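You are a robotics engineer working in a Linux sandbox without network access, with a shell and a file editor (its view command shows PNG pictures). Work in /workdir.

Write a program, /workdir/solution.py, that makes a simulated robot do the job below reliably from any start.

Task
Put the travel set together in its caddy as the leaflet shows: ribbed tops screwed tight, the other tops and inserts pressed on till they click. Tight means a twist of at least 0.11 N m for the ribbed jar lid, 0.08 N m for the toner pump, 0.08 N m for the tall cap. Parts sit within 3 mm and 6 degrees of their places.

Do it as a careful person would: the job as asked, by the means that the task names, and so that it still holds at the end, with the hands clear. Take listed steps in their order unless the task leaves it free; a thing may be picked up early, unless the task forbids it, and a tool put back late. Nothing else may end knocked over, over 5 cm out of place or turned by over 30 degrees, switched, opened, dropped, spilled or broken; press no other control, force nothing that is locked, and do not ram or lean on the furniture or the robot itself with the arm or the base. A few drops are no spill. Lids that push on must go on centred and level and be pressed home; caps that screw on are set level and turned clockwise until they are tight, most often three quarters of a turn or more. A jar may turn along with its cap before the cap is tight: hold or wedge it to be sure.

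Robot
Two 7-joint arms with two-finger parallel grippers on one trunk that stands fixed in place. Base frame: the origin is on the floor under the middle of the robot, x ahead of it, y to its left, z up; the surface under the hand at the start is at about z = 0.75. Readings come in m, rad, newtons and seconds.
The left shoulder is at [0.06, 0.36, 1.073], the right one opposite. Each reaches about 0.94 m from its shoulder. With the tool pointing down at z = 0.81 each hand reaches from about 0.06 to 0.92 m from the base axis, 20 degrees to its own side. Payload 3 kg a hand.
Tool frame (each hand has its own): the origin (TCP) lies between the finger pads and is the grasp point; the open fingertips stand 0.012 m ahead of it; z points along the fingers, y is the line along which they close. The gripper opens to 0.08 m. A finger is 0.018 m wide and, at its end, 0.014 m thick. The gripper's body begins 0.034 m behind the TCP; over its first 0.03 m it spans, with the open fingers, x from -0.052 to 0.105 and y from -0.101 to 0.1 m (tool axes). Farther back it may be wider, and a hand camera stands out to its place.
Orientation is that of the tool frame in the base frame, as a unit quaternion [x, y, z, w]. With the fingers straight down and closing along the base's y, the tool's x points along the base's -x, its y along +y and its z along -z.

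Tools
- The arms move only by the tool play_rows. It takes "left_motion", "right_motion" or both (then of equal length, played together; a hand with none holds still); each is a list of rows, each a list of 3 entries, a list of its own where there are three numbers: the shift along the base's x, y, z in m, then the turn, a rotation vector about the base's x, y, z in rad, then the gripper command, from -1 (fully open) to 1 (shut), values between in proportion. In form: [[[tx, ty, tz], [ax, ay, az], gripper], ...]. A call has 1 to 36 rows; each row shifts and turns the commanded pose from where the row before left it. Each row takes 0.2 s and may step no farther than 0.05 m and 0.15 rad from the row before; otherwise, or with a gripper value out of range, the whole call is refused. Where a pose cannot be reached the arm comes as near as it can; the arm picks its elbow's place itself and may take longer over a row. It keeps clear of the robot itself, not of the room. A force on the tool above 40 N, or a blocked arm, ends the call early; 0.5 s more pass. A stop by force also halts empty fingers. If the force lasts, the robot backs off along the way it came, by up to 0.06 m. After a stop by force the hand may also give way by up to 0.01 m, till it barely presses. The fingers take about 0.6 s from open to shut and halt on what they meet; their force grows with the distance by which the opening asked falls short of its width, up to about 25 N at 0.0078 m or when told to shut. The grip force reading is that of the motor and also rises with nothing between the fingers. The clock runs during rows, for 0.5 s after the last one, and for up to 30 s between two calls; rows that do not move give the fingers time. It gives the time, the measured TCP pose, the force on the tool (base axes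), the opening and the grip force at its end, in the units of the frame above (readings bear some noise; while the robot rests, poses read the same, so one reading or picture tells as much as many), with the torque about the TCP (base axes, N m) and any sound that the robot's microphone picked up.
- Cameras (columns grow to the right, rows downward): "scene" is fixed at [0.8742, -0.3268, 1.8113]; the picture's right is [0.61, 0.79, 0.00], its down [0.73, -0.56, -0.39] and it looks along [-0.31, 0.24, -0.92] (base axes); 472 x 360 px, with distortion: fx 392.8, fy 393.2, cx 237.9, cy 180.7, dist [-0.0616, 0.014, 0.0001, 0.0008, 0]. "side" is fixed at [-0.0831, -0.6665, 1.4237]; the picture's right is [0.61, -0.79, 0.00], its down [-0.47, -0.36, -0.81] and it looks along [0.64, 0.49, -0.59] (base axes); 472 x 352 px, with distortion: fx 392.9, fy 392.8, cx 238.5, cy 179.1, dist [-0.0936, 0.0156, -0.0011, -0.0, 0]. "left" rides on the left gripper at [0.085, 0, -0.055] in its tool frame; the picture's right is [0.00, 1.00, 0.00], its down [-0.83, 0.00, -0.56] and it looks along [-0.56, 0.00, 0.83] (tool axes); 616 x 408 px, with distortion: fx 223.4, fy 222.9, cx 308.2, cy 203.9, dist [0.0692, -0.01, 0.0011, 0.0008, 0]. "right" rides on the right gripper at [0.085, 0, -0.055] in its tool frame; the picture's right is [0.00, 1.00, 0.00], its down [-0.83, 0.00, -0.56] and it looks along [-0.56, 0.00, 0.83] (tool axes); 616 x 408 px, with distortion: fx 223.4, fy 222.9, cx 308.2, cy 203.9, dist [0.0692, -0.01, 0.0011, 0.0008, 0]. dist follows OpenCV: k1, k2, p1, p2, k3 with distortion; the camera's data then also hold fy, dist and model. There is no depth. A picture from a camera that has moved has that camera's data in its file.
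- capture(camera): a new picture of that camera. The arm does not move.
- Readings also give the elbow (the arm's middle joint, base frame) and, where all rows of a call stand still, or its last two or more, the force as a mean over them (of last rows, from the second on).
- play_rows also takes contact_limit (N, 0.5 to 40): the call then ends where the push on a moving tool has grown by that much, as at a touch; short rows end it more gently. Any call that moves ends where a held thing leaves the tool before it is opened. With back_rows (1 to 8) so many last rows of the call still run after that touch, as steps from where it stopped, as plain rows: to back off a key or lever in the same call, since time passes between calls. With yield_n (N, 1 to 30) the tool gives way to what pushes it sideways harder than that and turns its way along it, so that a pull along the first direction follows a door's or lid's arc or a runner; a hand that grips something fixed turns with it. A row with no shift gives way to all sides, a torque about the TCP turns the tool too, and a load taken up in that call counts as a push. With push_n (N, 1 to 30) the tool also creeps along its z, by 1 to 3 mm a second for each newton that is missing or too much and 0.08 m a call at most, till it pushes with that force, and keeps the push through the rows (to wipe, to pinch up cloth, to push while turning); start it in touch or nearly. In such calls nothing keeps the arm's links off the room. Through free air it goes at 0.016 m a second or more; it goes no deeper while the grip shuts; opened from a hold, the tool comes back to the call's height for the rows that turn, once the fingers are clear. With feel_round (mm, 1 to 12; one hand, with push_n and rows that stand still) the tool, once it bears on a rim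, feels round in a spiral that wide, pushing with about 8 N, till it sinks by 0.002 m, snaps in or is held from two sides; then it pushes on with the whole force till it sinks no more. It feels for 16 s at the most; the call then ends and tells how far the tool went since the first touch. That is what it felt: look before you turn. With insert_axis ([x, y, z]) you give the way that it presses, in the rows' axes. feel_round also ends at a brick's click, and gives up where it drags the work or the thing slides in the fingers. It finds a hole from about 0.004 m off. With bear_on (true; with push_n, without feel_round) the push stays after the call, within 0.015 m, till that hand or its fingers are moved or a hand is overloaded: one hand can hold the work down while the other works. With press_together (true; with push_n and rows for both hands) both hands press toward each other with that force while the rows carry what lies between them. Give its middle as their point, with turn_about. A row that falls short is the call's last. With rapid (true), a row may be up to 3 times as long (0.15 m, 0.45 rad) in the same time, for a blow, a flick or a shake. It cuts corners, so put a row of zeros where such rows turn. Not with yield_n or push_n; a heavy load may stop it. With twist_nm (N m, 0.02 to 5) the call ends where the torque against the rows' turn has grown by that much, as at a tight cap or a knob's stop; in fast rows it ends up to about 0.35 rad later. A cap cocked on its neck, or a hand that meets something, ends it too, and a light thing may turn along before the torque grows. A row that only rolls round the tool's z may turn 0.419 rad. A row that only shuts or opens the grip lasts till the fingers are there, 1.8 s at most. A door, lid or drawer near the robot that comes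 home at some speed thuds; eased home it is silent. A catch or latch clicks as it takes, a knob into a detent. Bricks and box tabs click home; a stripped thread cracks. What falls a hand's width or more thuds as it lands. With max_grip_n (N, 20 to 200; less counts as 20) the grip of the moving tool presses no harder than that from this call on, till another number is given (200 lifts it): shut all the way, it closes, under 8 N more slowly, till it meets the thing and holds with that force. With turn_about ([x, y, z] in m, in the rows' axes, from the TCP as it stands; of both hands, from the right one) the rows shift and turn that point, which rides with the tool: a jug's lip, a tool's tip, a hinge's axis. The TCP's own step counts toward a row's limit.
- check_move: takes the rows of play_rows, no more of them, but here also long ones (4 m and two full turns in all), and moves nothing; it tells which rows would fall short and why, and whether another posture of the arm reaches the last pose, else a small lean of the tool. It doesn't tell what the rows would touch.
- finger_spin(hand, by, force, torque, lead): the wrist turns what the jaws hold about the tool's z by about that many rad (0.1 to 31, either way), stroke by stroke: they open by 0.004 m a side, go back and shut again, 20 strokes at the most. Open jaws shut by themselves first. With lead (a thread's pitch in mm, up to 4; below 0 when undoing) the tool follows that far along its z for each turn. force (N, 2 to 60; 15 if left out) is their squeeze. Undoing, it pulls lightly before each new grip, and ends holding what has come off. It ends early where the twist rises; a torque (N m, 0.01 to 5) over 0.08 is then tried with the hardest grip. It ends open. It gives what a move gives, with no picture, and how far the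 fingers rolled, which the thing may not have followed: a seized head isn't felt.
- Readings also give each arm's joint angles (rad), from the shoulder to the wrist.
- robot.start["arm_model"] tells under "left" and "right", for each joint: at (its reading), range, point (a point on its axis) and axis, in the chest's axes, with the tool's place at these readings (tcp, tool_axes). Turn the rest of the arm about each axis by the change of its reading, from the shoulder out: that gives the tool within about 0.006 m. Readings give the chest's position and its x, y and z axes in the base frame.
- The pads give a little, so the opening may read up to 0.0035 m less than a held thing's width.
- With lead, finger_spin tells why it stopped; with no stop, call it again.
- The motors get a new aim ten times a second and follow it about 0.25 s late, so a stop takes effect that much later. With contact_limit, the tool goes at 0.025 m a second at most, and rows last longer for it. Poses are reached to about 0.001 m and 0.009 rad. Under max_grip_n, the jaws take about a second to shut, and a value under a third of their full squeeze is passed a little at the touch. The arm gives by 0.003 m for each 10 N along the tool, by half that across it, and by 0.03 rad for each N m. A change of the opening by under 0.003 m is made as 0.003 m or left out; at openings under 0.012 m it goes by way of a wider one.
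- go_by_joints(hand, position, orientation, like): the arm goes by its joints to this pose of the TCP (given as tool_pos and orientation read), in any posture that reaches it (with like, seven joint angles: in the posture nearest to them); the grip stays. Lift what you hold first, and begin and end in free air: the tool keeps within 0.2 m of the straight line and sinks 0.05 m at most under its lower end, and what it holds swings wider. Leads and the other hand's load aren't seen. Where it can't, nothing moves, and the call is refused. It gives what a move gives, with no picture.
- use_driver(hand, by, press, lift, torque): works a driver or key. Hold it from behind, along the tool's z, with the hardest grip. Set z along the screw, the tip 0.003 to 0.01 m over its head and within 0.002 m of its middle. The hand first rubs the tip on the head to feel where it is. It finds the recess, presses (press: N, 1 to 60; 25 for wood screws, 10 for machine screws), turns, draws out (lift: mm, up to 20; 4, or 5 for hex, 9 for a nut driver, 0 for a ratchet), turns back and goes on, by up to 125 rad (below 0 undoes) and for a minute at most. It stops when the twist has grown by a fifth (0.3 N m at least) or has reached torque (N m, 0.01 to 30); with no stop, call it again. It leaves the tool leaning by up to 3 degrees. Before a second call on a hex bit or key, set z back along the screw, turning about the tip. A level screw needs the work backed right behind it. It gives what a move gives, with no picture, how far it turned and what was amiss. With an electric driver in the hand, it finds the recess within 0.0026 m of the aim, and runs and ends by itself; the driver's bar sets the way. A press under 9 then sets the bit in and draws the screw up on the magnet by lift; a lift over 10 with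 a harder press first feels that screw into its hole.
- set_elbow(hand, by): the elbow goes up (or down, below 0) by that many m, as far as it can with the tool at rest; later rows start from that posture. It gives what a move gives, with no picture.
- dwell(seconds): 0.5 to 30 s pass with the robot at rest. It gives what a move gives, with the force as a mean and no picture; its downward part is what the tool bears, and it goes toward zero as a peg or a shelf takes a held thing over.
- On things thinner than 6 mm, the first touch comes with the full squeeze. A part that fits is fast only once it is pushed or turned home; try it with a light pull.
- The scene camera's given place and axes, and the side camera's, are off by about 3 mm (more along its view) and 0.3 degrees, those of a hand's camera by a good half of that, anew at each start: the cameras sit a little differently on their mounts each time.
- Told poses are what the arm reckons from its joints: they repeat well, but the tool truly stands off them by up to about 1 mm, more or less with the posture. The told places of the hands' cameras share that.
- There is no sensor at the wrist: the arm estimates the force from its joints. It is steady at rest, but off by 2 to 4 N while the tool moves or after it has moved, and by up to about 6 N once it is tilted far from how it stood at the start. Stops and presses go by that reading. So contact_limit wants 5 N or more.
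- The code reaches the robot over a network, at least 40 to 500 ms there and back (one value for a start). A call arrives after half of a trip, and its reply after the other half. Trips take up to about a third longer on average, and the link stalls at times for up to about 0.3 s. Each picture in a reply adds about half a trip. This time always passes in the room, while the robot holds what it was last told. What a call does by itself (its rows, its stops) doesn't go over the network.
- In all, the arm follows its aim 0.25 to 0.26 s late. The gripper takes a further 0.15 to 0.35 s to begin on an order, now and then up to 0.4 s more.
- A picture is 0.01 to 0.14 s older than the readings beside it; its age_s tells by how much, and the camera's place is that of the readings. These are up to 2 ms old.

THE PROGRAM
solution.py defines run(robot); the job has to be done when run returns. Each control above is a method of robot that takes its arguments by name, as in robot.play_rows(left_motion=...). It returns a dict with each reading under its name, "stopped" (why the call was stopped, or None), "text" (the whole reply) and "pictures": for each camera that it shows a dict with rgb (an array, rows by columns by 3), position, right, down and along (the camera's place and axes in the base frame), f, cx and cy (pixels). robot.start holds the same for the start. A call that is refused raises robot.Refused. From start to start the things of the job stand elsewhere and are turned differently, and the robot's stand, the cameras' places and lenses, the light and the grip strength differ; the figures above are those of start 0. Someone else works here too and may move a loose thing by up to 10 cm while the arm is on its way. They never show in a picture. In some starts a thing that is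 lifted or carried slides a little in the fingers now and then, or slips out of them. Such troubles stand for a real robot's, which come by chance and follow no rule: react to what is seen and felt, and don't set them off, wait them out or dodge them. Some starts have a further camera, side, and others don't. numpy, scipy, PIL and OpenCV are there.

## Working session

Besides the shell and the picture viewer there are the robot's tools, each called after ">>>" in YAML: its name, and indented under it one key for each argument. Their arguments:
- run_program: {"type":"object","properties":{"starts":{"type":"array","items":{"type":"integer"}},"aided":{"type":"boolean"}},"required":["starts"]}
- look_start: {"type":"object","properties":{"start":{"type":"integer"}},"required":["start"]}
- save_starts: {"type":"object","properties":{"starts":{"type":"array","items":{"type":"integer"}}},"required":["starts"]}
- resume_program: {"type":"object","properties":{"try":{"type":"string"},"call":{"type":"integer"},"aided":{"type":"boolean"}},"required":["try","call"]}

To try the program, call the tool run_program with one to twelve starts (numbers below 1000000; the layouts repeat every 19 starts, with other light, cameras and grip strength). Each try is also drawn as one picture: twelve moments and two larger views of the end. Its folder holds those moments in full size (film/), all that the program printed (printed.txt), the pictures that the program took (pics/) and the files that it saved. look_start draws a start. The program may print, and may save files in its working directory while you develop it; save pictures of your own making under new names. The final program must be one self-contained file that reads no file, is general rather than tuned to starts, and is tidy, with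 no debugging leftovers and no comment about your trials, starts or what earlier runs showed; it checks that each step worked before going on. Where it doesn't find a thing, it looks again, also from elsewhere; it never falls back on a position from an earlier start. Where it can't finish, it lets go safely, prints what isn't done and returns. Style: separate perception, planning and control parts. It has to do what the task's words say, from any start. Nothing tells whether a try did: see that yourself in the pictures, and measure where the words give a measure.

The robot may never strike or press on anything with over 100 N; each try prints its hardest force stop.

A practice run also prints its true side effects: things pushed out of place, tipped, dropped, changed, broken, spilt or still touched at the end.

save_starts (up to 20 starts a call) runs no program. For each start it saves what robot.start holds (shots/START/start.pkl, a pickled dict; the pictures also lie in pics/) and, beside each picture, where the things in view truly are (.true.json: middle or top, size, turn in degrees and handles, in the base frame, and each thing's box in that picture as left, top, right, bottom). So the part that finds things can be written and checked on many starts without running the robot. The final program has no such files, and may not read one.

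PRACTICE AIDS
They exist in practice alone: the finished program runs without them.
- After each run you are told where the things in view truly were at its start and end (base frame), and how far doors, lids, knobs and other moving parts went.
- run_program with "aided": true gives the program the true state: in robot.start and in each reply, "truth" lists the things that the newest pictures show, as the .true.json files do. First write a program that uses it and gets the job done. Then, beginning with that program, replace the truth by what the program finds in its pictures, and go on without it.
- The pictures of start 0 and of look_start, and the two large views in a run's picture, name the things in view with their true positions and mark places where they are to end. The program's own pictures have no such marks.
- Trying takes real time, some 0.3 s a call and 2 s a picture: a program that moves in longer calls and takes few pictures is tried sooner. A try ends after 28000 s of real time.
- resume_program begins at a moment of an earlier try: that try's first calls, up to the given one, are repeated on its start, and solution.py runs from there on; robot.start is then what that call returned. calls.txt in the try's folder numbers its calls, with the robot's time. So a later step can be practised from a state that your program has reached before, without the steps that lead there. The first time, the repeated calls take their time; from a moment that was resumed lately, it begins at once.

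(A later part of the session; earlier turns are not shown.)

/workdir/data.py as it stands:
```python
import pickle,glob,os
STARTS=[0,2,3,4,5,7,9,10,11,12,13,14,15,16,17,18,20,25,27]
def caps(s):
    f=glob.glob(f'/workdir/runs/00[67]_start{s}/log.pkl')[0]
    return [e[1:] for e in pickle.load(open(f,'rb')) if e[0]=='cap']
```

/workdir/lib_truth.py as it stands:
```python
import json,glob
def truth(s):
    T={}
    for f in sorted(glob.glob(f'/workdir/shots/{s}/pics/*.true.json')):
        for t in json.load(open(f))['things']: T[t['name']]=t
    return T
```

>>> run_program:
  starts: [95,102,104,106,108,109,110,99,107,111,100,98]

```text
start 95: the program ran to its end; ended at 1126 s after 512 calls; force stops 0; side effects: none; picture: runs/040_start95/film.png
truly, at the start (base frame, m): travel caddy middle [0.58, -0.167, 0.762], turned -92.0 degrees; square jar middle [0.566, -0.008, 0.776], turned -147.0 degrees; cream refill middle [0.573, 0.151, 0.779], turned 156.0 degrees; toner bottle middle [0.656, -0.01, 0.798], turned 145.0 degrees; lip balm middle [0.586, 0.09, 0.781], turned -67.0 degrees; roller bottle middle [0.461, 0.131, 0.788], turned -28.0 degrees; roller ball middle [0.608, -0.314, 0.766], turned -21.0 degrees; talc shaker middle [0.531, -0.339, 0.789], turned 40.0 degrees; brush handle middle [0.602, -0.412, 0.783], turned 142.0 degrees; ribbed jar lid middle [0.436, 0.009, 0.767], turned -159.0 degrees; toner pump middle [0.505, 0.216, 0.769], turned 147.0 degrees; pump button middle [0.439, 0.189, 0.763], turned 26.0 degrees; narrow cover middle [0.701, 0.3, 0.762], turned -89.0 degrees; balm cap middle [0.549, 0.272, 0.76], turned 1.0 degrees; ball holder middle [0.474, 0.074, 0.766], turned 3.0 degrees; tall cap middle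 [0.457, -0.315, 0.772], turned -173.0 degrees
truly, at the end (base frame, m): travel caddy middle [0.581, -0.167, 0.762], turned -93.0 degrees; square jar middle [0.551, -0.098, 0.776], turned -94.0 degrees; cream refill middle [0.551, -0.098, 0.783], turned 146.0 degrees; toner bottle middle [0.618, -0.101, 0.798], turned 176.0 degrees; lip balm middle [0.547, -0.165, 0.781], turned -50.0 degrees; roller bottle middle [0.615, -0.169, 0.788], turned 150.0 degrees; roller ball middle [0.615, -0.169, 0.833], turned -121.0 degrees; talc shaker middle [0.61, -0.237, 0.789], turned 38.0 degrees; brush handle middle [0.542, -0.233, 0.783], turned 178.0 degrees; ribbed jar lid middle [0.551, -0.098, 0.8], turned 84.0 degrees; toner pump middle [0.618, -0.101, 0.815], turned -132.0 degrees; pump button middle [0.618, -0.101, 0.857], turned -6.0 degrees; narrow cover middle [0.618, -0.101, 0.857], turned -143.0 degrees; balm cap middle [0.547, -0.165, 0.8], turned -141.0 degrees; ball holder middle [0.615, -0.169, 0.823], turned -163.0 degrees; tall cap middle [0.615, -0.169, 0.831], turned -32.0 degrees
Setback: the wide cover is not quite where it seemed to be.
The travel set is complete.

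start 102: the program ran to its end; ended at 988 s after 513 calls; force stops 0; side effects: none; picture: runs/040_start102/film.png
truly, at the start (base frame, m): travel caddy middle [0.562, -0.118, 0.762], turned -134.0 degrees; square jar middle [0.451, 0.206, 0.776], turned 111.0 degrees; cream refill middle [0.443, 0.138, 0.779], turned -91.0 degrees; toner bottle middle [0.615, 0.064, 0.798], turned -91.0 degrees; lip balm middle [0.539, 0.188, 0.781], turned -157.0 degrees; roller bottle middle [0.646, 0.155, 0.788], turned 8.0 degrees; roller ball middle [0.589, -0.317, 0.766], turned 60.0 degrees; talc shaker middle [0.657, -0.348, 0.789], turned 73.0 degrees; brush handle middle [0.6, -0.371, 0.783], turned 104.0 degrees; ribbed jar lid middle [0.513, 0.061, 0.767], turned 121.0 degrees; toner pump middle [0.65, 0.325, 0.763], turned 85.0 degrees; pump button middle [0.564, 0.226, 0.763], turned 123.0 degrees; narrow cover middle [0.418, 0.304, 0.766], turned -66.0 degrees; balm cap middle [0.506, 0.281, 0.767], turned 59.0 degrees; ball holder middle [0.559, 0.134, 0.766], turned 168.0 degrees; tall cap middle [0.523, -0.375, 0.774], turned 39.0 degrees
truly, at the end (base frame, m): travel caddy middle [0.563, -0.119, 0.762], turned -134.0 degrees; square jar middle [0.586, -0.046, 0.776], turned 46.0 degrees; cream refill middle [0.585, -0.046, 0.783], turned -101.0 degrees; toner bottle middle [0.634, -0.093, 0.798], turned -134.0 degrees; lip balm middle [0.539, -0.096, 0.781], turned -171.0 degrees; roller bottle middle [0.587, -0.142, 0.788], turned -156.0 degrees; roller ball middle [0.587, -0.142, 0.833], turned 30.0 degrees; talc shaker middle [0.541, -0.191, 0.789], turned 58.0 degrees; brush handle middle [0.491, -0.143, 0.783], turned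 155.0 degrees; ribbed jar lid middle [0.586, -0.046, 0.8], turned 55.0 degrees; toner pump middle [0.634, -0.093, 0.815], turned 131.0 degrees; pump button middle [0.634, -0.093, 0.857], turned 147.0 degrees; narrow cover middle [0.634, -0.093, 0.857], turned -107.0 degrees; balm cap middle [0.539, -0.096, 0.8], turned -18.0 degrees; ball holder middle [0.587, -0.142, 0.823], turned 27.0 degrees; tall cap middle [0.587, -0.142, 0.831], turned -129.0 degrees
The travel set is complete.

start 104: the program ran to its end; ended at 1109 s after 561 calls; force stops 0; side effects: none; picture: runs/040_start104/film.png
truly, at the start (base frame, m): travel caddy middle [0.553, -0.082, 0.762], turned -100.0 degrees; square jar middle [0.565, 0.183, 0.776], turned 176.0 degrees; cream refill middle [0.544, 0.097, 0.779], turned 144.0 degrees; toner bottle middle [0.641, 0.284, 0.798], turned -77.0 degrees; lip balm middle [0.528, 0.266, 0.781], turned -116.0 degrees; roller bottle middle [0.704, 0.247, 0.768], turned -87.0 degrees; roller ball middle [0.509, -0.23, 0.766], turned 162.0 degrees; talc shaker middle [0.531, -0.287, 0.789], turned -141.0 degrees; brush handle middle [0.607, -0.396, 0.783], turned -87.0 degrees; ribbed jar lid middle [0.435, 0.088, 0.766], turned 96.0 degrees; toner pump middle [0.59, 0.339, 0.769], turned -95.0 degrees; pump button middle [0.577, 0.265, 0.763], turned -3.0 degrees; narrow cover middle [0.414, 0.322, 0.766], turned 166.0 degrees; balm cap middle [0.492, 0.335, 0.767], turned -50.0 degrees; ball holder middle [0.455, 0.256, 0.766], turned -73.0 degrees; tall cap middle [0.436, -0.277, 0.774], turned -63.0 degrees
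truly, at the end (base frame, m): travel caddy middle [0.555, -0.082, 0.762], turned -100.0 degrees; square jar middle [0.534, -0.008, 0.776], turned 171.0 degrees; cream refill middle [0.535, -0.008, 0.783], turned 132.0 degrees; toner bottle middle [0.6, -0.02, 0.798], turned -101.0 degrees; lip balm middle [0.522, -0.075, 0.781], turned -145.0 degrees; roller bottle middle [0.589, -0.087, 0.788], turned 17.0 degrees; roller ball middle [0.589, -0.087, 0.833], turned 60.0 degrees; talc shaker middle [0.577, -0.155, 0.789], turned -143.0 degrees; brush handle middle [0.51, -0.143, 0.783], turned -33.0 degrees; ribbed jar lid middle [0.534, -0.008, 0.8], turned -5.0 degrees; toner pump middle [0.6, -0.02, 0.815], turned -23.0 degrees; pump button middle [0.6, -0.02, 0.857], turned -13.0 degrees; narrow cover middle [0.6, -0.02, 0.857], turned 160.0 degrees; balm cap middle [0.522, -0.075, 0.8], turned -137.0 degrees; ball holder middle [0.589, -0.087, 0.823], turned 93.0 degrees; tall cap middle [0.589, -0.087, 0.831], turned 83.0 degrees
The travel set is complete.

start 106: the program ran to its end; ended at 988 s after 531 calls; force stops 0; side effects: none; picture: runs/040_start106/film.png
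truly, at the start (base frame, m): travel caddy middle [0.582, -0.078, 0.762], turned -90.0 degrees; square jar middle [0.535, 0.075, 0.776], turned -62.0 degrees; cream refill middle [0.634, 0.096, 0.779], turned 65.0 degrees; toner bottle middle [0.483, 0.245, 0.798], turned 11.0 degrees; lip balm middle [0.562, 0.161, 0.781], turned 163.0 degrees; roller bottle middle [0.657, 0.185, 0.788], turned -125.0 degrees; roller ball middle [0.625, -0.344, 0.766], turned -118.0 degrees; talc shaker middle [0.645, -0.275, 0.789], turned -117.0 degrees; brush handle middle [0.572, -0.199, 0.775], turned -44.0 degrees; ribbed jar lid middle [0.465, 0.123, 0.767], turned -90.0 degrees; toner pump middle [0.641, 0.343, 0.769], turned 79.0 degrees; pump button middle [0.585, 0.196, 0.763], turned 178.0 degrees; narrow cover middle [0.562, 0.313, 0.768], turned 128.0 degrees; balm cap middle [0.508, 0.371, 0.76], turned -176.0 degrees; ball holder middle [0.566, 0.254, 0.766], turned 170.0 degrees; tall cap middle [0.446, -0.329, 0.774], turned -87.0 degrees
truly, at the end (base frame, m): travel caddy middle [0.582, -0.079, 0.762], turned -91.0 degrees; square jar middle [0.549, -0.01, 0.776], turned -91.0 degrees; toner bottle middle [0.617, -0.012, 0.798], turned -1.0 degrees; lip balm middle [0.549, -0.078, 0.781], turned 103.0 degrees; roller bottle middle [0.616, -0.079, 0.788], turned -32.0 degrees; roller ball middle [0.615, -0.079, 0.833], turned 92.0 degrees; talc shaker middle [0.614, -0.147, 0.789], turned -92.0 degrees; brush handle middle [0.546, -0.146, 0.783], turned -115.0 degrees; ribbed jar lid middle [0.549, -0.01, 0.8], turned 168.0 degrees; toner pump middle [0.617, -0.012, 0.815], turned -130.0 degrees; pump button middle [0.617, -0.012, 0.857], turned 151.0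 degrees; narrow cover middle [0.617, -0.012, 0.857], turned 82.0 degrees; balm cap middle [0.549, -0.078, 0.8], turned -32.0 degrees; ball holder middle [0.616, -0.079, 0.823], turned -101.0 degrees; tall cap middle [0.616, -0.079, 0.831], turned -41.0 degrees; talc sifter middle [0.614, -0.147, 0.824], turned -159.0 degrees
Setback: the wide cover is not quite where it seemed to be.
The travel set is complete.

start 108: the program ran to its end; ended at 1223 s after 685 calls; force stops 0; side effects: none; picture: runs/040_start108/film.png
truly, at the start (base frame, m): travel caddy middle [0.359, -0.069, 0.762], turned -92.0 degrees; square jar middle [0.367, 0.14, 0.776], turned -173.0 degrees; cream refill middle [0.321, 0.213, 0.779], turned 71.0 degrees; toner bottle middle [0.428, 0.121, 0.798], turned -91.0 degrees; lip balm middle [0.249, 0.166, 0.781], turned 170.0 degrees; roller bottle middle [0.406, 0.263, 0.788], turned -169.0 degrees; roller ball middle [0.251, -0.239, 0.766], turned 48.0 degrees; talc shaker middle [0.417, -0.309, 0.789], turned 142.0 degrees; brush handle middle [0.459, -0.185, 0.762], turned -177.0 degrees; ribbed jar lid middle [0.263, 0.094, 0.767], turned 52.0 degrees; toner pump middle [0.463, 0.299, 0.763], turned -152.0 degrees; pump button middle [0.299, 0.279, 0.763], turned 123.0 degrees; narrow cover middle [0.26, 0.3, 0.768], turned -92.0 degrees; balm cap middle [0.355, 0.309, 0.767], turned -113.0 degrees; ball holder middle [0.449, 0.193, 0.766], turned -104.0 degrees; tall cap middle [0.282, -0.375, 0.774], turned 28.0 degrees
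truly, at the end (base frame, m): travel caddy middle [0.359, -0.07, 0.762], turned -94.0 degrees; square jar middle [0.33, 0.001, 0.776], turned 86.0 degrees; cream refill middle [0.331, 0.001, 0.783], turned 85.0 degrees; toner bottle middle [0.398, -0.005, 0.798], turned -95.0 degrees; lip balm middle [0.326, -0.067, 0.781], turned 173.0 degrees; roller bottle middle [0.393, -0.072, 0.788], turned 16.0 degrees; roller ball middle [0.393, -0.072, 0.833], turned -42.0 degrees; talc shaker middle [0.388, -0.14, 0.789], turned 157.0 degrees; brush handle middle [0.321, -0.134, 0.783], turned 21.0 degrees; ribbed jar lid middle [0.33, 0.001, 0.8], turned -49.0 degrees; toner pump middle [0.398, -0.005, 0.815], turned 156.0 degrees; pump button middle [0.398, -0.005, 0.857], turned 140.0 degrees; narrow cover middle [0.398, -0.005, 0.857], turned -98.0 degrees; balm cap middle [0.326, -0.067, 0.8], turned -62.0 degrees; ball holder middle [0.393, -0.072, 0.823], turned 95.0 degrees; tall cap middle [0.393, -0.072, 0.831], turned 104.0 degrees
Setback: the fingers met something on their way to the brush handle.
Setback: the brush handle has been moved.
Setback: the wide cover is not quite where it seemed to be.
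Setback: the left hand did not get through.
Setback: the tall cap has been moved.
Setback: the tall cap is not quite where it seemed to be.
The travel set is complete.

start 109: the program ran to its end; ended at 1770 s after 859 calls; force stops 0; side effects: none; picture: runs/040_start109/film.png
truly, at the start (base frame, m): travel caddy middle [0.596, -0.121, 0.762], turned -89.0 degrees; square jar middle [0.558, 0.211, 0.776], turned -58.0 degrees; cream refill middle [0.473, 0.154, 0.779], turned 52.0 degrees; toner bottle middle [0.543, 0.101, 0.798], turned -137.0 degrees; lip balm middle [0.629, 0.204, 0.781], turned 178.0 degrees; roller bottle middle [0.613, 0.13, 0.788], turned 154.0 degrees; roller ball middle [0.647, -0.259, 0.76], turned -171.0 degrees; talc shaker middle [0.464, -0.425, 0.789], turned -101.0 degrees; brush handle middle [0.653, -0.415, 0.783], turned 54.0 degrees; ribbed jar lid middle [0.461, 0.087, 0.767], turned -94.0 degrees; toner pump middle [0.423, 0.214, 0.769], turned -127.0 degrees; pump button middle [0.456, 0.024, 0.757], turned 142.0 degrees; narrow cover middle [0.446, 0.301, 0.768], turned 63.0 degrees; balm cap middle [0.583, 0.288, 0.767], turned 130.0 degrees; ball holder middle [0.63, 0.022, 0.763], turned 125.0 degrees; tall cap middle [0.441, -0.34, 0.774], turned 80.0 degrees
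truly, at the end (base frame, m): travel caddy middle [0.596, -0.12, 0.762], turned -89.0 degrees; square jar middle [0.562, -0.053, 0.776], turned -89.0 degrees; cream refill middle [0.562, -0.053, 0.783], turned 36.0 degrees; toner bottle middle [0.63, -0.052, 0.798], turned -180.0 degrees; lip balm middle [0.562, -0.121, 0.781], turned -175.0 degrees; roller bottle middle [0.631, -0.12, 0.788], turned 160.0 degrees; roller ball middle [0.658, -0.25, 0.76], turned 148.0 degrees; talc shaker middle [0.63, -0.188, 0.789], turned -112.0 degrees; brush handle middle [0.562, -0.189, 0.783], turned 92.0 degrees; ribbed jar lid middle [0.562, -0.053, 0.8], turned 155.0 degrees; toner pump middle [0.63, -0.052, 0.815], turned -155.0 degrees; pump button middle [0.63, -0.052, 0.857], turned 122.0 degrees; narrow cover middle [0.63, -0.052, 0.857], turned 75.0 degrees; balm cap middle [0.562, -0.121, 0.8], turned 67.0 degrees; ball holder middle [0.631, -0.12, 0.823], turned -166.0 degrees; tall cap middle [0.441, -0.34, 0.774], turned 80.0 degrees
Setback: the wide cover slipped out of the fingers.
Setback: the wide cover is not quite where it seemed to be.
Setback: the fingers met something on their way to the wide cover.
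Setback: the wide cover is not quite where it seemed to be.
Setback: the wide cover is upside down.
Setback: the wide cover has been moved.
Setback: the wide cover cannot be brought to its place as it is held.
Not done: roller ball, tall cap.

start 110: the program ran to its end; ended at 1031 s after 576 calls; force stops 0; side effects: none; picture: runs/040_start110/film.png
truly, at the start (base frame, m): travel caddy middle [0.644, -0.154, 0.762], turned 170.0 degrees; square jar middle [0.539, 0.154, 0.776], turned 87.0 degrees; cream refill middle [0.552, 0.085, 0.779], turned 46.0 degrees; toner bottle middle [0.618, 0.139, 0.798], turned 127.0 degrees; lip balm middle [0.735, 0.231, 0.781], turned -85.0 degrees; roller bottle middle [0.725, 0.064, 0.788], turned 14.0 degrees; roller ball middle [0.581, -0.445, 0.766], turned 122.0 degrees; talc shaker middle [0.724, -0.379, 0.789], turned -118.0 degrees; brush handle middle [0.595, -0.323, 0.783], turned 150.0 degrees; ribbed jar lid middle [0.555, 0.013, 0.765], turned -79.0 degrees; toner pump middle [0.633, 0.273, 0.769], turned -161.0 degrees; pump button middle [0.698, 0.211, 0.763], turned 80.0 degrees; narrow cover middle [0.571, 0.311, 0.766], turned 51.0 degrees; balm cap middle [0.574, 0.246, 0.767], turned -52.0 degrees; ball holder middle [0.701, 0.01, 0.76], turned -88.0 degrees; tall cap middle [0.536, -0.443, 0.774], turned 2.0 degrees
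truly, at the end (base frame, m): travel caddy middle [0.645, -0.154, 0.762], turned 169.0 degrees; square jar middle [0.719, -0.132, 0.776], turned 79.0 degrees; cream refill middle [0.719, -0.132, 0.783], turned 6.0 degrees; toner bottle middle [0.707, -0.2, 0.798], turned 79.0 degrees; lip balm middle [0.651, -0.12, 0.781], turned -137.0 degrees; roller bottle middle [0.64, -0.187, 0.788], turned -63.0 degrees; roller ball middle [0.64, -0.187, 0.833], turned 32.0 degrees; talc shaker middle [0.573, -0.175, 0.789], turned -90.0 degrees; brush handle middle [0.586, -0.108, 0.783], turned -168.0 degrees; ribbed jar lid middle [0.719, -0.132, 0.8], turned -140.0 degrees; toner pump middle [0.707, -0.2, 0.815], turned -56.0 degrees; pump button middle [0.707, -0.2, 0.857], turned 15.0 degrees; narrow cover middle [0.707, -0.2, 0.857], turned -4.0 degrees; balm cap middle [0.651, -0.12, 0.8], turned -124.0 degrees; ball holder middle [0.64, -0.187, 0.823], turned 131.0 degrees; tall cap middle [0.64, -0.187, 0.831], turned 168.0 degrees
Setback: the jar lid is not quite where it seemed to be.
The travel set is complete.

start 99: the program ran to its end; ended at 1118 s after 582 calls; force stops 0; side effects: none; picture: runs/040_start99/film.png
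truly, at the start (base frame, m): travel caddy middle [0.627, -0.022, 0.762], turned -91.0 degrees; square jar middle [0.578, 0.125, 0.776], turned -84.0 degrees; cream refill middle [0.615, 0.306, 0.779], turned 85.0 degrees; toner bottle middle [0.674, 0.101, 0.786], turned -92.0 degrees; lip balm middle [0.639, 0.26, 0.781], turned 169.0 degrees; roller bottle middle [0.712, 0.245, 0.788], turned 110.0 degrees; roller ball middle [0.529, -0.298, 0.766], turned 88.0 degrees; talc shaker middle [0.699, -0.232, 0.789], turned -173.0 degrees; brush handle middle [0.529, -0.147, 0.762], turned 54.0 degrees; ribbed jar lid middle [0.531, 0.227, 0.767], turned 96.0 degrees; toner pump middle [0.721, 0.356, 0.769], turned 132.0 degrees; pump button middle [0.543, 0.281, 0.763], turned -176.0 degrees; narrow cover middle [0.506, 0.393, 0.768], turned -102.0 degrees; balm cap middle [0.622, 0.385, 0.767], turned 154.0 degrees; ball holder middle [0.566, 0.338, 0.766], turned 179.0 degrees; tall cap middle [0.493, -0.166, 0.773], turned -143.0 degrees
truly, at the end (base frame, m): travel caddy middle [0.627, -0.023, 0.762], turned -92.0 degrees; square jar middle [0.595, 0.046, 0.776], turned -92.0 degrees; cream refill middle [0.595, 0.045, 0.783], turned 43.0 degrees; toner bottle middle [0.663, 0.043, 0.798], turned 178.0 degrees; lip balm middle [0.593, -0.022, 0.781], turned 112.0 degrees; roller bottle middle [0.661, -0.024, 0.788], turned 95.0 degrees; roller ball middle [0.661, -0.024, 0.833], turned 168.0 degrees; talc shaker middle [0.658, -0.092, 0.789], turned -151.0 degrees; brush handle middle [0.591, -0.09, 0.783], turned 163.0 degrees; ribbed jar lid middle [0.595, 0.046, 0.8], turned 7.0 degrees; toner pump middle [0.663, 0.043, 0.815], turned -97.0 degrees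; pump button middle [0.663, 0.043, 0.857], turned 135.0 degrees; narrow cover middle [0.663, 0.043, 0.857], turned -119.0 degrees; balm cap middle [0.593, -0.022, 0.8], turned 96.0 degrees; ball holder middle [0.661, -0.024, 0.823], turned 140.0 degrees; tall cap middle [0.661, -0.024, 0.831], turned -173.0 degrees
Setback: the brush head slipped out of the fingers.
Setback: the wide cover is not quite where it seemed to be.
The travel set is complete.

start 107: the program ran to its end; ended at 1163 s after 529 calls; force stops 0; side effects: none; picture: runs/040_start107/film.png
truly, at the start (base frame, m): travel caddy middle [0.63, 0.067, 0.762], turned 169.0 degrees; square jar middle [0.621, 0.205, 0.776], turned -70.0 degrees; cream refill middle [0.548, 0.315, 0.779], turned -154.0 degrees; toner bottle middle [0.712, 0.193, 0.798], turned -22.0 degrees; lip balm middle [0.664, 0.377, 0.781], turned -146.0 degrees; roller bottle middle [0.741, 0.318, 0.778], turned 60.0 degrees; roller ball middle [0.63, -0.308, 0.766], turned 160.0 degrees; talc shaker middle [0.49, -0.302, 0.789], turned 162.0 degrees; brush handle middle [0.635, -0.216, 0.783], turned -162.0 degrees; ribbed jar lid middle [0.494, 0.211, 0.767], turned -148.0 degrees; toner pump middle [0.716, 0.412, 0.763], turned -150.0 degrees; pump button middle [0.623, 0.265, 0.763], turned -153.0 degrees; narrow cover middle [0.491, 0.433, 0.768], turned -51.0 degrees; balm cap middle [0.658, 0.448, 0.767], turned -142.0 degrees; ball holder middle [0.635, 0.318, 0.766], turned -64.0 degrees; tall cap middle [0.566, -0.1, 0.768], turned -1.0 degrees
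truly, at the end (base frame, m): travel caddy middle [0.63, 0.067, 0.762], turned 168.0 degrees; square jar middle [0.703, 0.087, 0.776], turned -12.0 degrees; cream refill middle [0.703, 0.086, 0.783], turned -150.0 degrees; toner bottle middle [0.69, 0.019, 0.798], turned -12.0 degrees; lip balm middle [0.637, 0.101, 0.781], turned 167.0 degrees; roller bottle middle [0.623, 0.034, 0.788], turned 75.0 degrees; talc shaker middle [0.556, 0.048, 0.789], turned -177.0 degrees; brush handle middle [0.571, 0.115, 0.783], turned -102.0 degrees; ribbed jar lid middle [0.703, 0.087, 0.8], turned 142.0 degrees; toner pump middle [0.69, 0.019, 0.815], turned -92.0 degrees; pump button middle [0.69, 0.019, 0.857], turned -150.0 degrees; narrow cover middle [0.69, 0.019, 0.857], turned -138.0 degrees; balm cap middle [0.637, 0.101, 0.8], turned 128.0 degrees; ball holder middle [0.623, 0.034, 0.823], turned 126.0 degrees; tall cap middle [0.623, 0.034, 0.831], turned 118.0 degrees; talc sifter middle [0.556, 0.048, 0.824], turned -5.0 degrees
Setback: the cream refill has been moved.
Setback: the wide cover is not quite where it seemed to be.
The travel set is complete.

start 111: the program ran to its end; ended at 982 s after 513 calls; force stops 0; side effects: none; picture: runs/040_start111/film.png
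truly, at the start (base frame, m): travel caddy middle [0.59, -0.02, 0.762], turned -90.0 degrees; square jar middle [0.526, 0.248, 0.776], turned 179.0 degrees; cream refill middle [0.571, 0.17, 0.779], turned 108.0 degrees; toner bottle middle [0.634, 0.134, 0.798], turned 107.0 degrees; lip balm middle [0.586, 0.24, 0.781], turned -115.0 degrees; roller bottle middle [0.656, 0.287, 0.788], turned -170.0 degrees; roller ball middle [0.487, -0.231, 0.766], turned 20.0 degrees; talc shaker middle [0.49, -0.332, 0.789], turned 86.0 degrees; brush handle middle [0.622, -0.154, 0.777], turned 102.0 degrees; ribbed jar lid middle [0.465, 0.173, 0.767], turned -90.0 degrees; toner pump middle [0.455, 0.345, 0.769], turned -72.0 degrees; pump button middle [0.584, 0.319, 0.763], turned -11.0 degrees; narrow cover middle [0.524, 0.372, 0.768], turned 154.0 degrees; balm cap middle [0.405, 0.404, 0.76], turned 68.0 degrees; ball holder middle [0.439, 0.112, 0.76], turned 163.0 degrees; tall cap middle [0.504, -0.157, 0.772], turned 110.0 degrees
truly, at the end (base frame, m): travel caddy middle [0.591, -0.02, 0.762], turned -92.0 degrees; square jar middle [0.558, 0.049, 0.776], turned 89.0 degrees; cream refill middle [0.559, 0.049, 0.783], turned 83.0 degrees; toner bottle middle [0.626, 0.047, 0.798], turned 88.0 degrees; lip balm middle [0.557, -0.019, 0.781], turned -156.0 degrees; roller bottle middle [0.625, -0.021, 0.788], turned -40.0 degrees; roller ball middle [0.624, -0.021, 0.833], turned -107.0 degrees; talc shaker middle [0.623, -0.09, 0.789], turned 68.0 degrees; brush handle middle [0.555, -0.087, 0.783], turned 106.0 degrees; ribbed jar lid middle [0.558, 0.049, 0.8], turned 167.0 degrees; toner pump middle [0.626, 0.047, 0.815], turned -148.0 degrees; pump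 button middle [0.626, 0.047, 0.857], turned -28.0 degrees; narrow cover middle [0.626, 0.047, 0.857], turned 146.0 degrees; balm cap middle [0.557, -0.019, 0.8], turned 4.0 degrees; ball holder middle [0.625, -0.021, 0.823], turned -39.0 degrees; tall cap middle [0.625, -0.021, 0.831], turned -146.0 degrees
The travel set is complete.

start 100: the program ran to its end; ended at 1057 s after 530 calls; force stops 0; side effects: none; picture: runs/040_start100/film.png
truly, at the start (base frame, m): travel caddy middle [0.603, -0.186, 0.762], turned -73.0 degrees; square jar middle [0.607, 0.009, 0.776], turned 76.0 degrees; cream refill middle [0.547, 0.092, 0.779], turned -168.0 degrees; toner bottle middle [0.709, 0.067, 0.798], turned 163.0 degrees; lip balm middle [0.694, 0.17, 0.781], turned 88.0 degrees; roller bottle middle [0.585, 0.178, 0.788], turned -36.0 degrees; roller ball middle [0.53, -0.341, 0.766], turned 145.0 degrees; talc shaker middle [0.497, -0.413, 0.789], turned -120.0 degrees; brush handle middle [0.55, -0.499, 0.783], turned -163.0 degrees; ribbed jar lid middle [0.515, 0.023, 0.767], turned -90.0 degrees; toner pump middle [0.714, 0.22, 0.769], turned 78.0 degrees; pump button middle [0.649, 0.159, 0.763], turned -59.0 degrees; narrow cover middle [0.477, 0.202, 0.768], turned 75.0 degrees; balm cap middle [0.665, 0.248, 0.767], turned 151.0 degrees; ball holder middle [0.595, 0.1, 0.766], turned -90.0 degrees; tall cap middle [0.687, -0.493, 0.774], turned -108.0 degrees
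truly, at the end (base frame, m): travel caddy middle [0.606, -0.188, 0.762], turned -76.0 degrees; square jar middle [0.556, -0.131, 0.776], turned 105.0 degrees; cream refill middle [0.556, -0.13, 0.783], turned -165.0 degrees; toner bottle middle [0.623, -0.114, 0.798], turned -165.0 degrees; lip balm middle [0.573, -0.196, 0.781], turned 86.0 degrees; roller bottle middle [0.639, -0.18, 0.788], turned -168.0 degrees; roller ball middle [0.639, -0.18, 0.833], turned 34.0 degrees; talc shaker middle [0.655, -0.246, 0.789], turned -130.0 degrees; brush handle middle [0.591, -0.262, 0.783], turned -132.0 degrees; ribbed jar lid middle [0.556, -0.131, 0.8], turned 166.0 degrees; toner pump middle [0.623, -0.114, 0.815], turned -154.0 degrees; pump button middle [0.623, -0.114, 0.857], turned -52.0 degrees; narrow cover middle [0.623, -0.114, 0.857], turned 34.0 degrees; balm cap middle [0.573, -0.196, 0.8], turned 173.0 degrees; ball holder middle [0.639, -0.18, 0.823], turned 136.0 degrees; tall cap middle [0.639, -0.18, 0.831], turned 105.0 degrees
The travel set is complete.

start 98: the program ran to its end; ended at 2922 s after 1482 calls; force stops 0; side effects: none; picture: runs/040_start98/film.png
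truly, at the start (base frame, m): travel caddy middle [0.49, -0.116, 0.762], turned 117.0 degrees; square jar middle [0.484, 0.093, 0.776], turned 155.0 degrees; cream refill middle [0.435, 0.169, 0.779], turned 167.0 degrees; toner bottle middle [0.609, 0.207, 0.798], turned 175.0 degrees; lip balm middle [0.503, 0.194, 0.781], turned -37.0 degrees; roller bottle middle [0.583, 0.15, 0.788], turned -90.0 degrees; roller ball middle [0.46, -0.269, 0.766], turned 12.0 degrees; talc shaker middle [0.577, -0.288, 0.789], turned 24.0 degrees; brush handle middle [0.543, -0.358, 0.783], turned 49.0 degrees; ribbed jar lid middle [0.415, 0.073, 0.767], turned -90.0 degrees; toner pump middle [0.526, 0.269, 0.769], turned 20.0 degrees; pump button middle [0.41, 0.21, 0.763], turned -90.0 degrees; narrow cover middle [0.637, 0.089, 0.764], turned -99.0 degrees; balm cap middle [0.483, 0.286, 0.767], turned 89.0 degrees; ball holder middle [0.563, 0.099, 0.766], turned 82.0 degrees; tall cap middle [0.395, -0.427, 0.774], turned -29.0 degrees
truly, at the end (base frame, m): travel caddy middle [0.493, -0.116, 0.762], turned 118.0 degrees; square jar middle [0.555, -0.161, 0.776], turned 118.0 degrees; cream refill middle [0.554, -0.162, 0.783], turned -171.0 degrees; toner bottle middle [0.494, -0.193, 0.798], turned 117.0 degrees; lip balm middle [0.523, -0.101, 0.781], turned -39.0 degrees; roller bottle middle [0.463, -0.132, 0.788], turned -97.0 degrees; roller ball middle [0.145, -0.07, 0.056], turned 75.0 degrees; talc shaker middle [0.432, -0.071, 0.789], turned 92.0 degrees; brush handle middle [0.492, -0.041, 0.783], turned 114.0 degrees; ribbed jar lid middle [0.555, -0.161, 0.8], turned 154.0 degrees; toner pump middle [0.494, -0.193, 0.815], turned -20.0 degrees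; pump button middle [0.494, -0.193, 0.857], turned -99.0 degrees; narrow cover middle [0.494, -0.193, 0.857], turned 102.0 degrees; balm cap middle [0.523, -0.101, 0.8], turned 95.0 degrees; ball holder middle [0.463, -0.132, 0.823], turned 71.0 degrees; tall cap middle [0.395, -0.427, 0.774], turned -29.0 degrees
refill slipped out of the fingers.
Setback: the talc cap slipped out of the fingers.
Setback: the talc cap is not quite where it seemed to be.
Setback: the talc cap is not quite where it seemed to be.
Setback: the talc cap is not quite where it seemed to be.
Setback: the talc cap is not quite where it seemed to be.
Setback: the talc cap is not quite where it seemed to be.
Setback: the talc cap is not quite where it seemed to be.
Setback: the talc cap is not quite where it seemed to be.
Setback: the talc cap is not quite where it seemed to be.
Setback: the talc cap is not quite where it seemed to be.
Setback: the roller ball has been moved.
Setback: the roller ball is not quite where it seemed to be.
Setback: the narrow cover slipped out of the fingers.
Setback: the narrow cover is upside down.
Setback: the talc cap is not quite where it seemed to be.
Setback: the talc cap is not quite where it seemed to be.
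Setback: the talc cap is not quite where it seemed to be.
Setback: the talc cap is not quite where it seemed to be.
Setback: the talc cap is not quite where it seemed to be.
Setback: the talc cap does not go in.
Setback: the talc cap is not quite where it seemed to be.
Setback: the talc cap is not quite where it seemed to be.
Setback: the talc cap is not quite where it seemed to be.
Setback: the talc cap is not quite where it seemed to be.
Setback: the roller ball has been moved.
Setback: the roller ball has been moved.
Setback: the roller ball has been moved.
Setback: the roller ball has been moved.
Setback: the roller ball has been moved.
Setback: the roller ball has been moved.
Setback: the roller ball has been moved.
Setback: the roller ball has been moved.
Setback: the roller ball has been moved.
Setback: the roller ball has been moved.
Setback: the talc cap is not quite where it seemed to be.
Setback: the talc cap is not quite where it seemed to be.
Setback: the talc cap is not quite where it seemed to be.
Setback: the talc cap is not quite where it seemed to be.
Setback: the talc cap is not quite where it seemed to be.
Setback: the talc cap is not quite where it seemed to be.
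Setback: the talc cap is not quite where it seemed to be.
Setback: the talc cap is not quite where it seemed to be.
Setback: the talc cap is not quite where it seemed to be.
Setback: the talc cap is not quite where it seemed to be.
Setback: the roller ball is not quite where it seemed to be.
Setback: the roller ball has been moved.
Not done: talc cap, roller ball, tall cap.
```

```bash
cd /workdir; ls runs/040_start109 runs/040_start109/film | head -30; ls runs/040_start109/pics | wc -l; ls runs/040_start109/pics | tail -8; head -5 runs/040_start109/calls.txt | cut -c1-300; cat runs/040_start98/printed.txt | head -8; cat logv.py | head -40; cat z_dev.py
```

```text
runs/040_start109:
calls.txt
film
film.png
pics
printed.txt
solution.py

runs/040_start109/film:
00_0s.png
01_47s.png
02_113s.png
03_178s.png
04_250s.png
05_419s.png
06_581s.png
07_846s.png
08_994s.png
09_1239s.png
10_1446s.png
11_1770s.png
466
914_right.json
914_right.png
916_right.json
916_right.png
918_right.json
918_right.png
920_right.json
920_right.png
1 3.9 s play_rows
2 6.2 s play_rows
3 6.4 s capture
4 9.4 s play_rows
5 13.3 s play_rows
Setback: the cream refill slipped out of the fingers.
Setback: the talc cap slipped out of the fingers.
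Setback: the talc cap is not quite where it seemed to be.
Setback: the talc cap is not quite where it seemed to be.
Setback: the talc cap is not quite where it seemed to be.
Setback: the talc cap is not quite where it seemed to be.
Setback: the talc cap is not quite where it seemed to be.
Setback: the talc cap is not quite where it seemed to be.
from lib import *
use('a_','b1','b2','b3','b4','b5','c1','c2','c3','c4','c5','c6','d1','d2')
def rundir(r):
    if '_' in str(r):
        a,b=str(r).split('_'); return f'/workdir/runs/{int(a):03d}_start{b}'
    return glob.glob(f'/workdir/runs/{int(r):03d}_start*')[0]
class Run:
    def __init__(s,r):
        s.dir=rundir(r); s.D=pickle.load(open(s.dir+'/log.pkl','rb')); s.log=s.D['log']
        fs=sorted((f for f in glob.glob(s.dir+'/pics/*.png') if int(f.split('/')[-1].split('_')[0])>0),key=lambda f:int(f.split('/')[-1].split('_')[0])); cs=[e['call'] for e in s.log if e['op']=='call' and e['name']=='capture']
        s.files=dict(zip(cs,fs[-len(cs):]))
    def view(s,v):
        _,i,h,op,tool,mount,gain,load=v; f=s.files[i]
        w=View(loadpic(f),h,op,mount,load and (SHAPES[load[0]],load[1])); w.tool=tool; w.gain=gain; w.index=i; return w
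    def scene(s,e):
        S=Scene(); S.poses=dict(e['before']); S.placed=list(e['placed']); S.table=s.D['table']; S.bare=s.D['bare']; return S
    def ops(s,*names): return [e for e in s.log if e['op'] in names]
def tru(e,n):
    for t in e.get('truth') or []:
        if TRUE_NAME.get(t['name'],t['name'])==n: return t
def err(e,n,T):
    t=tru(e,n)
    if T is None: return 'none'
    c=apply(T,SHAPES[n].middle)
    return ('e=%s tilt %.0f/%d'%(((c-t['centre'])*1000).round(1),tilt_of(T)/DEG,t['tilt'])) if t else 'p=%s tilt %.0f'%((c*1000).round(),tilt_of(T)/DEG)
def tool_of(o,h): return pose(Rotation.from_quat(o[h+'_orientation']).as_matrix(),o[h+'_tool_pos'])
def callstr(e):
    k=e['k']; o=e.get('reply')
    if o is None: return 'REFUSED %s %s'%(e['name'],e.get('refused'))
    if e['name']=='capture': return '%d capture'%e['call']
    h=k.get('hand') or ('left' if 'left_motion' in k else 'right'); T=tool_of(o,h); r=k.get(h+'_motion',[])
    return '%d t%.0f %s %s n%d d=%s %s-> %s yaw %.0f lean %.1f F=%s Mz %.2f w%.1f g%.0f %s %s'%(e['call'],o['time_s'],e['name'][:4],h[0],len(r),(np.sum([x[0] for x in r],0)*1000).round(1) if r else '',' '.join('%s=%s'%(a[:5],b) for a,b in k.items() if a in('contact_limit','push_n','twist_nm')),(T[:3,3]*1000).round(1),heading(-T[:3,0])/DEG,lean_of(T)/DEG,np.round(o[h+'_wrist_force']).astype(int),o[h+'_torque'][2],o[h+'_width']*1000,o[h+'_grasp_force'],(o['stopped'] or '')[:40],o.get('heard',''))
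def line(e):
    op,a=e['op'],e.get('args'); r=e.get('result'); x=' ERR '+e['error'][:90] if 'error' in e else ''
    if op=='call': return '      '+callstr(e)
    head='%s t%.0f %s'%(e['call'],e['t'] or 0,op)
    if op=='confirm': n=a[0]; return '%s %s %s: %s -> %s'%(head,n,r,err(e,n,e['before'].get(n)),err(e,n,e['after'].get(n)))
    if op=='next_move': return '%s %s -> %s cpu %.0f'%(head,a[0],r and '%s %s lean %.0f w%.0f %s'%(r[1],r[2],lean_of(r[3])/DEG,r[5]*1000,r[6]),e['cpu'])
    if op=='grip_seen': return '%s %s d=%s rot %.1f'%(head,a[0],((r-a[1])[:3,3]*1000).round(1),turn_between(r,a[1])/DEG)
    if op=='follow_socket':


# ---- development only ----
import pickle, time, traceback, builtins
LOG, PICS, STATE = [], [0], {}
def print(*a):
    LOG.append(dict(op='print', t=STATE.get('t'), call=STATE.get('n'), args=(' '.join(map(str, a)),)))
    import sys
    x = sys.exc_info()[1]
    if x is not None and not isinstance(x, Setback): LOG[-1]['args'] = ('CRASH ' + traceback.format_exc()[-900:],)
def _plain(x):
    if isinstance(x, View): return ('view', x.index, x.hand, x.opening, x.tool, x.mount, x.gain, x.load and (x.load_name, x.load[1]))
    if isinstance(x, Shape): return 'shape'
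    if isinstance(x, (list, tuple)): return type(x)(_plain(v) for v in x)
    if isinstance(x, (Arm,)): return x.hand
    if isinstance(x, Transfer): return ('plan', x.name, x.hand, x.tool, x.grip.pose, x.grip.width, x.goals.kind)
    if isinstance(x, Goals): return x.kind
    if isinstance(x, Shove): return ('plan', x.name, x.hand, x.tool, x.shift, np.linalg.norm(x.shift), 'shove')
    if isinstance(x, Exception): return str(x)
    return x
def _wrap(cls, name, scene=True):
    f = getattr(cls, name)
    def g(self, *a, **k):
        S = self.scene; e = dict(op=name, t=STATE.get('t'), call=STATE.get('n'), args=_plain(a), before=dict(S.poses), placed=list(S.placed), truth=STATE.get('truth')); LOG.append(e); c = time.process_time()
        try:
            r = f(self, *a, **k); e['result'] = _plain(r); return r
        except Exception as x:
            e['error'] = repr(x); raise
        finally:
            e['after'] = dict(S.poses); e['cpu'] = time.process_time() - c; e['t1'] = STATE.get('t'); e['call1'] = STATE.get('n')
    setattr(cls, name, g)
for _n in [n for n in vars(Observer) if not n.startswith('_') and n not in ('evidence', 'CLOSE', 'follow', 'follow_fixture', 'follow_caddy', 'find_part') and callable(getattr(Observer, n))]: _wrap(Observer, _n)
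for _n in ('pick', 'insert', 'feel_in', 'set_down', 'click_on', 'screw_on', 'square_up', 'search', 'find_socket', 'place', 'survey', 'put_aside', 'shove', 'leave'):
    if hasattr(Assembler, _n): _wrap(Assembler, _n)
_wrap(Planner, 'next_move')
_look = Arm.look
def look(self):
    v = _look(self); v.index = STATE['n']; v.load_name = self.load; return v
Arm.look = look
class Recorder:
    def __init__(s, robot): s.r = robot; s.start = robot.start; s.Refused = robot.Refused; STATE['n'] = 0
    def __getattr__(s, name):
        def f(**k):
            e = dict(op='call', name=name, k=k); LOG.append(e)
            try: o = getattr(s.r, name)(**k)
            except s.Refused as x:
                e['refused'] = str(x); raise
            STATE['n'] += 1; STATE['t'] = o.get('time_s', STATE.get('t')); e['call'] = STATE['n']
            if o.get('truth'): STATE['truth'] = o['truth']
            e['reply'] = {a: b for a, b in o.items() if a not in ('pictures', 'arm_model')}
            return o
        return f
_run, _init = run, Assembler.__init__
def init(self, robot): _init(self, robot); STATE['job'] = self
Assembler.__init__ = init
def run(robot):
    try: _run(Recorder(robot))
    except Exception: print('CRASH', traceback.format_exc())
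    S = STATE['job'].scene; said = [e['args'][0] for e in LOG if e['op'] == 'print']
    builtins.print('t=%.0f cpu=%.0f setbacks=%d %s' % (STATE['t'], time.process_time(), sum(s.startswith('Setback') for s in said), ' '.join(s[:90] for s in said if not s.startswith('Setback'))))
    pickle.dump(dict(log=LOG, table=S.table, bare=S.bare), open('log.pkl', 'wb'))
```

View /workdir/runs/040_start109/film.png

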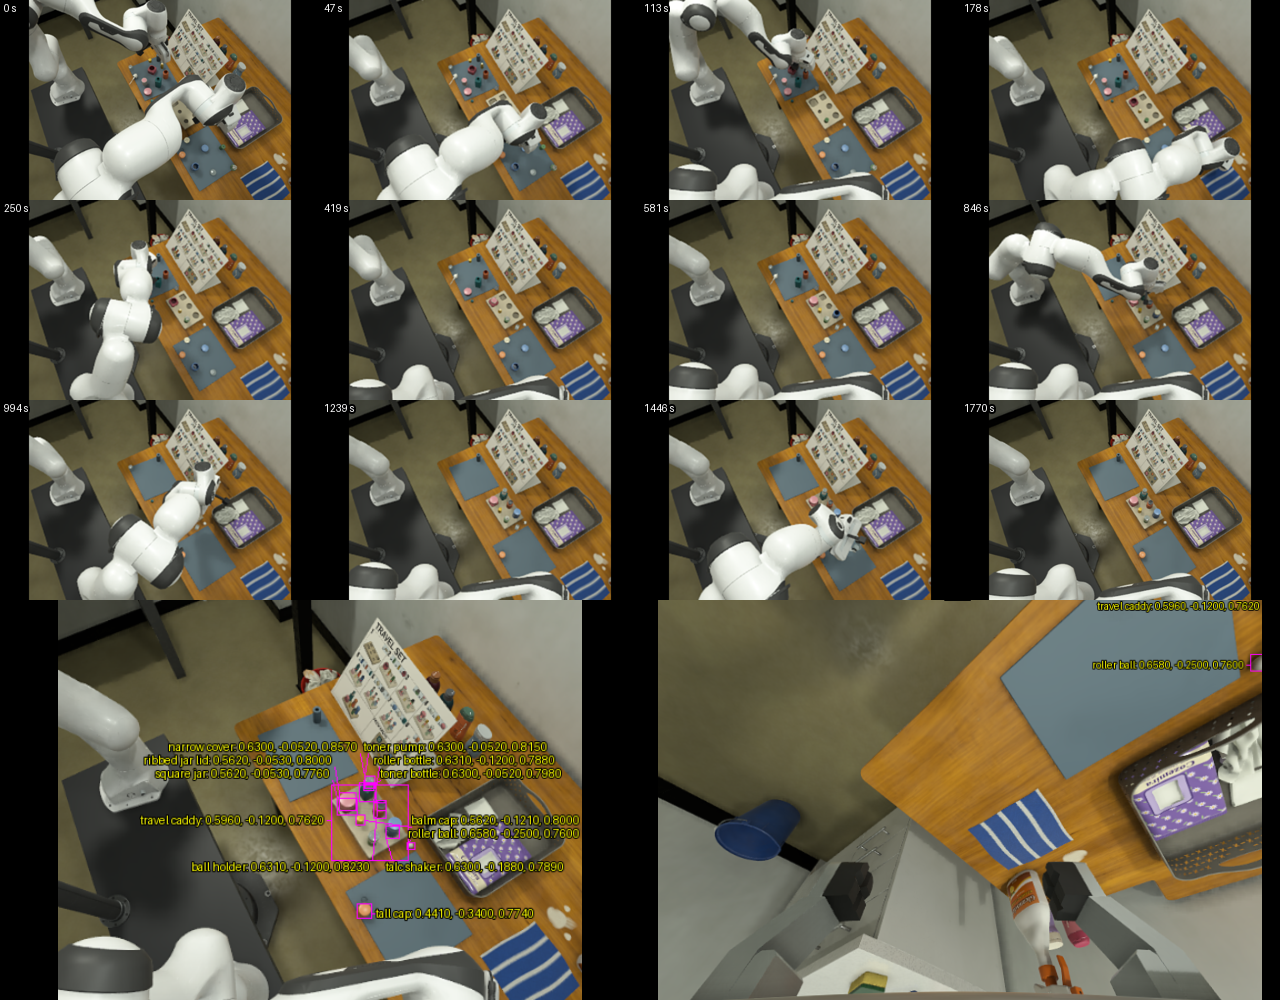

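```bash
cd /workdir && cat lib.py | head -40; cat pic.py; ls runs/040_start109/pics | grep png | tr '\n' ' ' | sed 's/.png//g; s/_right/r/g; s/_left/l/g' | cut -c1-1500; cat runs/040_start109/pics/920_right.json | head -c 700; tail -3 runs/040_start109/calls.txt
```

```text
import sys,glob,json,pickle,time
def use(*names):
    g=sys._getframe(1).f_globals
    for n in names:
        f=glob.glob(f'/workdir/src/{n}*.py')[0]; exec(compile(open(f).read(),f,'exec'),g)
import numpy as np, cv2
np.set_printoptions(linewidth=200,suppress=True,precision=2)
from data import *
from lib_truth import truth
from dev import save,sheet
def loadpic(path):
    p=json.load(open(path[:-4]+'.json')); p['rgb']=cv2.imread(path)[...,::-1].copy(); return p
def zoom(img,box,k,marks=(),gain=1.0,gamma=1.0):
    x0,y0,x1,y1=box; M=np.array([[k,0,-x0*k+(k-1)/2],[0,k,-y0*k+(k-1)/2]],float)
    o=cv2.warpAffine(np.clip(255*(np.clip(img*gain,0,255)/255.)**gamma,0,255).astype(np.uint8),M,(int((x1-x0)*k),int((y1-y0)*k)),flags=cv2.INTER_CUBIC)
    for uv,col in marks:
        for u,v in uv@M[:,:2].T+M[:,2]: cv2.circle(o,(int(u*16),int(v*16)),14,col,-1,cv2.LINE_AA,4)
    return o
def truth_pose(t,S):
    import numpy as np
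    T=np.eye(4); T[:3,3]=t['centre']; T[2,3]-=S.height/2
    a=np.radians(t.get('yaw',0) or 0); T[:2,:2]=[[np.cos(a),-np.sin(a)],[np.sin(a),np.cos(a)]]
    return T
def crop(v,P,half,size=300,marks=(),gain=1.0,gamma=0.8):
    c=v.project(np.array(P)); r=half*223/((np.array(P)-v.eye)@v.camera[:3,2])
    im=zoom(v.image,(c[0]-r,c[1]-r,c[0]+r+1,c[1]+r+1),size/2/r,marks,gain,gamma)
    return im[:size,:size]
TRUE_NAME={'ribbed jar lid':'jar lid','travel caddy':'caddy'}
def truths(s):
    return {TRUE_NAME.get(n,n):t for n,t in truth(s%19).items()}
_views={}
def views(s,g,tags=('over','survey','calib')):
    if s not in _views:
        C=caps(s); out=[]
        for h in g['HANDS']:
            V=[g['View'](p,h,0.08) for hh,tag,o,p in C if hh==h and o[h+'_width']>0.07 and tag!='calib']
            M,sup=g['find_mount'](V)
            out+=[(tag,g['View'](p,h,o[h+'_width'],M)) for hh,tag,o,p in C if hh==h]
        _views[s]=out
    return [v for tag,v in _views[s] if tag in tags]
"""python pic.py RUN call call ... [k=scale] : sheet of the pictures taken at those calls"""
from logv import *
R=Run(sys.argv[1]); cs=[int(a) for a in sys.argv[2:] if a.isdigit()]; opt=dict(a.split('=') for a in sys.argv[2:] if '=' in a)
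ims=[]
for c in cs:
    im=cv2.imread(R.files[c])
    if 'box' in opt: x0,y0,x1,y1=map(int,opt['box'].split(',')); im=im[y0:y1,x0:x1]
    im=cv2.resize(im,None,fx=float(opt.get('k',1)),fy=float(opt.get('k',1)),interpolation=cv2.INTER_CUBIC)
    im=(255*(im/255.)**float(opt.get('g',0.8))).astype(np.uint8); cv2.putText(im,str(c),(5,18),0,0.6,(0,255,255),2); ims.append(im)
n=int(opt.get('n',2)); ims+=[0*ims[0]]*(-len(ims)%n)
cv2.imwrite('tmp/a.png',np.vstack([np.hstack(ims[i:i+n]) for i in range(0,len(ims),n)]))
000l 000r 000_scene 000_side 004r 008l 011l 013l 016l 018l 021l 025r 028r 030r 033r 035r 038r 040r 047r 049r 056r 062l 064l 070l 073l 080l 083l 085l 091l 093l 101l 105r 107r 113r 115r 154r 157r 162r 164r 171r 173r 176r 182r 184r 187r 189r 191r 194r 197l 199l 201l 204l 206l 208l 211r 214r 216r 218r 220r 223r 225r 229r 231r 236l 238l 243l 245l 260r 262r 267r 269r 291r 299r 302r 304r 309r 311r 317r 323l 325l 330l 332l 339l 342r 344r 349r 351r 358r 360r 362r 367r 369r 379r 381r 386r 398l 400l 405l 407l 415l 417l 423l 425l 432l 434l 439l 441l 475l 483l 487r 489r 494r 496r 505r 507r 512r 515r 517r 519r 521r 526r 528r 530r 534r 536r 541r 544r 546r 548r 550r 555r 557r 559r 561r 563r 568r 570r 572r 575r 579l 581l 583l 585l 587l 589l 592r 594r 596r 598r 600r 603r 605r 610r 612r 621l 623l 628l 630l 669r 673l 675l 677l 679l 681l 683l 686r 688r 690r 692r 694r 696r 700l 702l 704l 706l 708l 710l 713r 715r 717r 719r 721r 723r 727l 729l 731l 733l 735l 737l 742r 744r 746r 748r 750r 752r 754r 762r 769r 771r 776r 778r 810r 819l 821l 826l 834r 836r 838r 840r 843r 845r 847r 854r 856r 865l 867l 872l 874l 888r 891l 893l 895l 897l 899l 901l 906r 908r 910r 912r 914r 916r 918r 920r 
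{"position": [0.5061, -0.041, 0.99], "right": [0.6426, 0.7662, -0.0023], "down": [0.6981, -0.5841, 0.4141], "along": [0.316, -0.2676, -0.9102], "f": 223.4, "cx": 308.2, "cy": 203.9, "fy": 222.9, "dist": [0.0692, -0.01, 0.0011, 0.0008, 0], "model": "radial", "age_s": 0.041}857 1764.0 s play_rows
858 1764.2 s capture
859 1769.9 s play_rows
```

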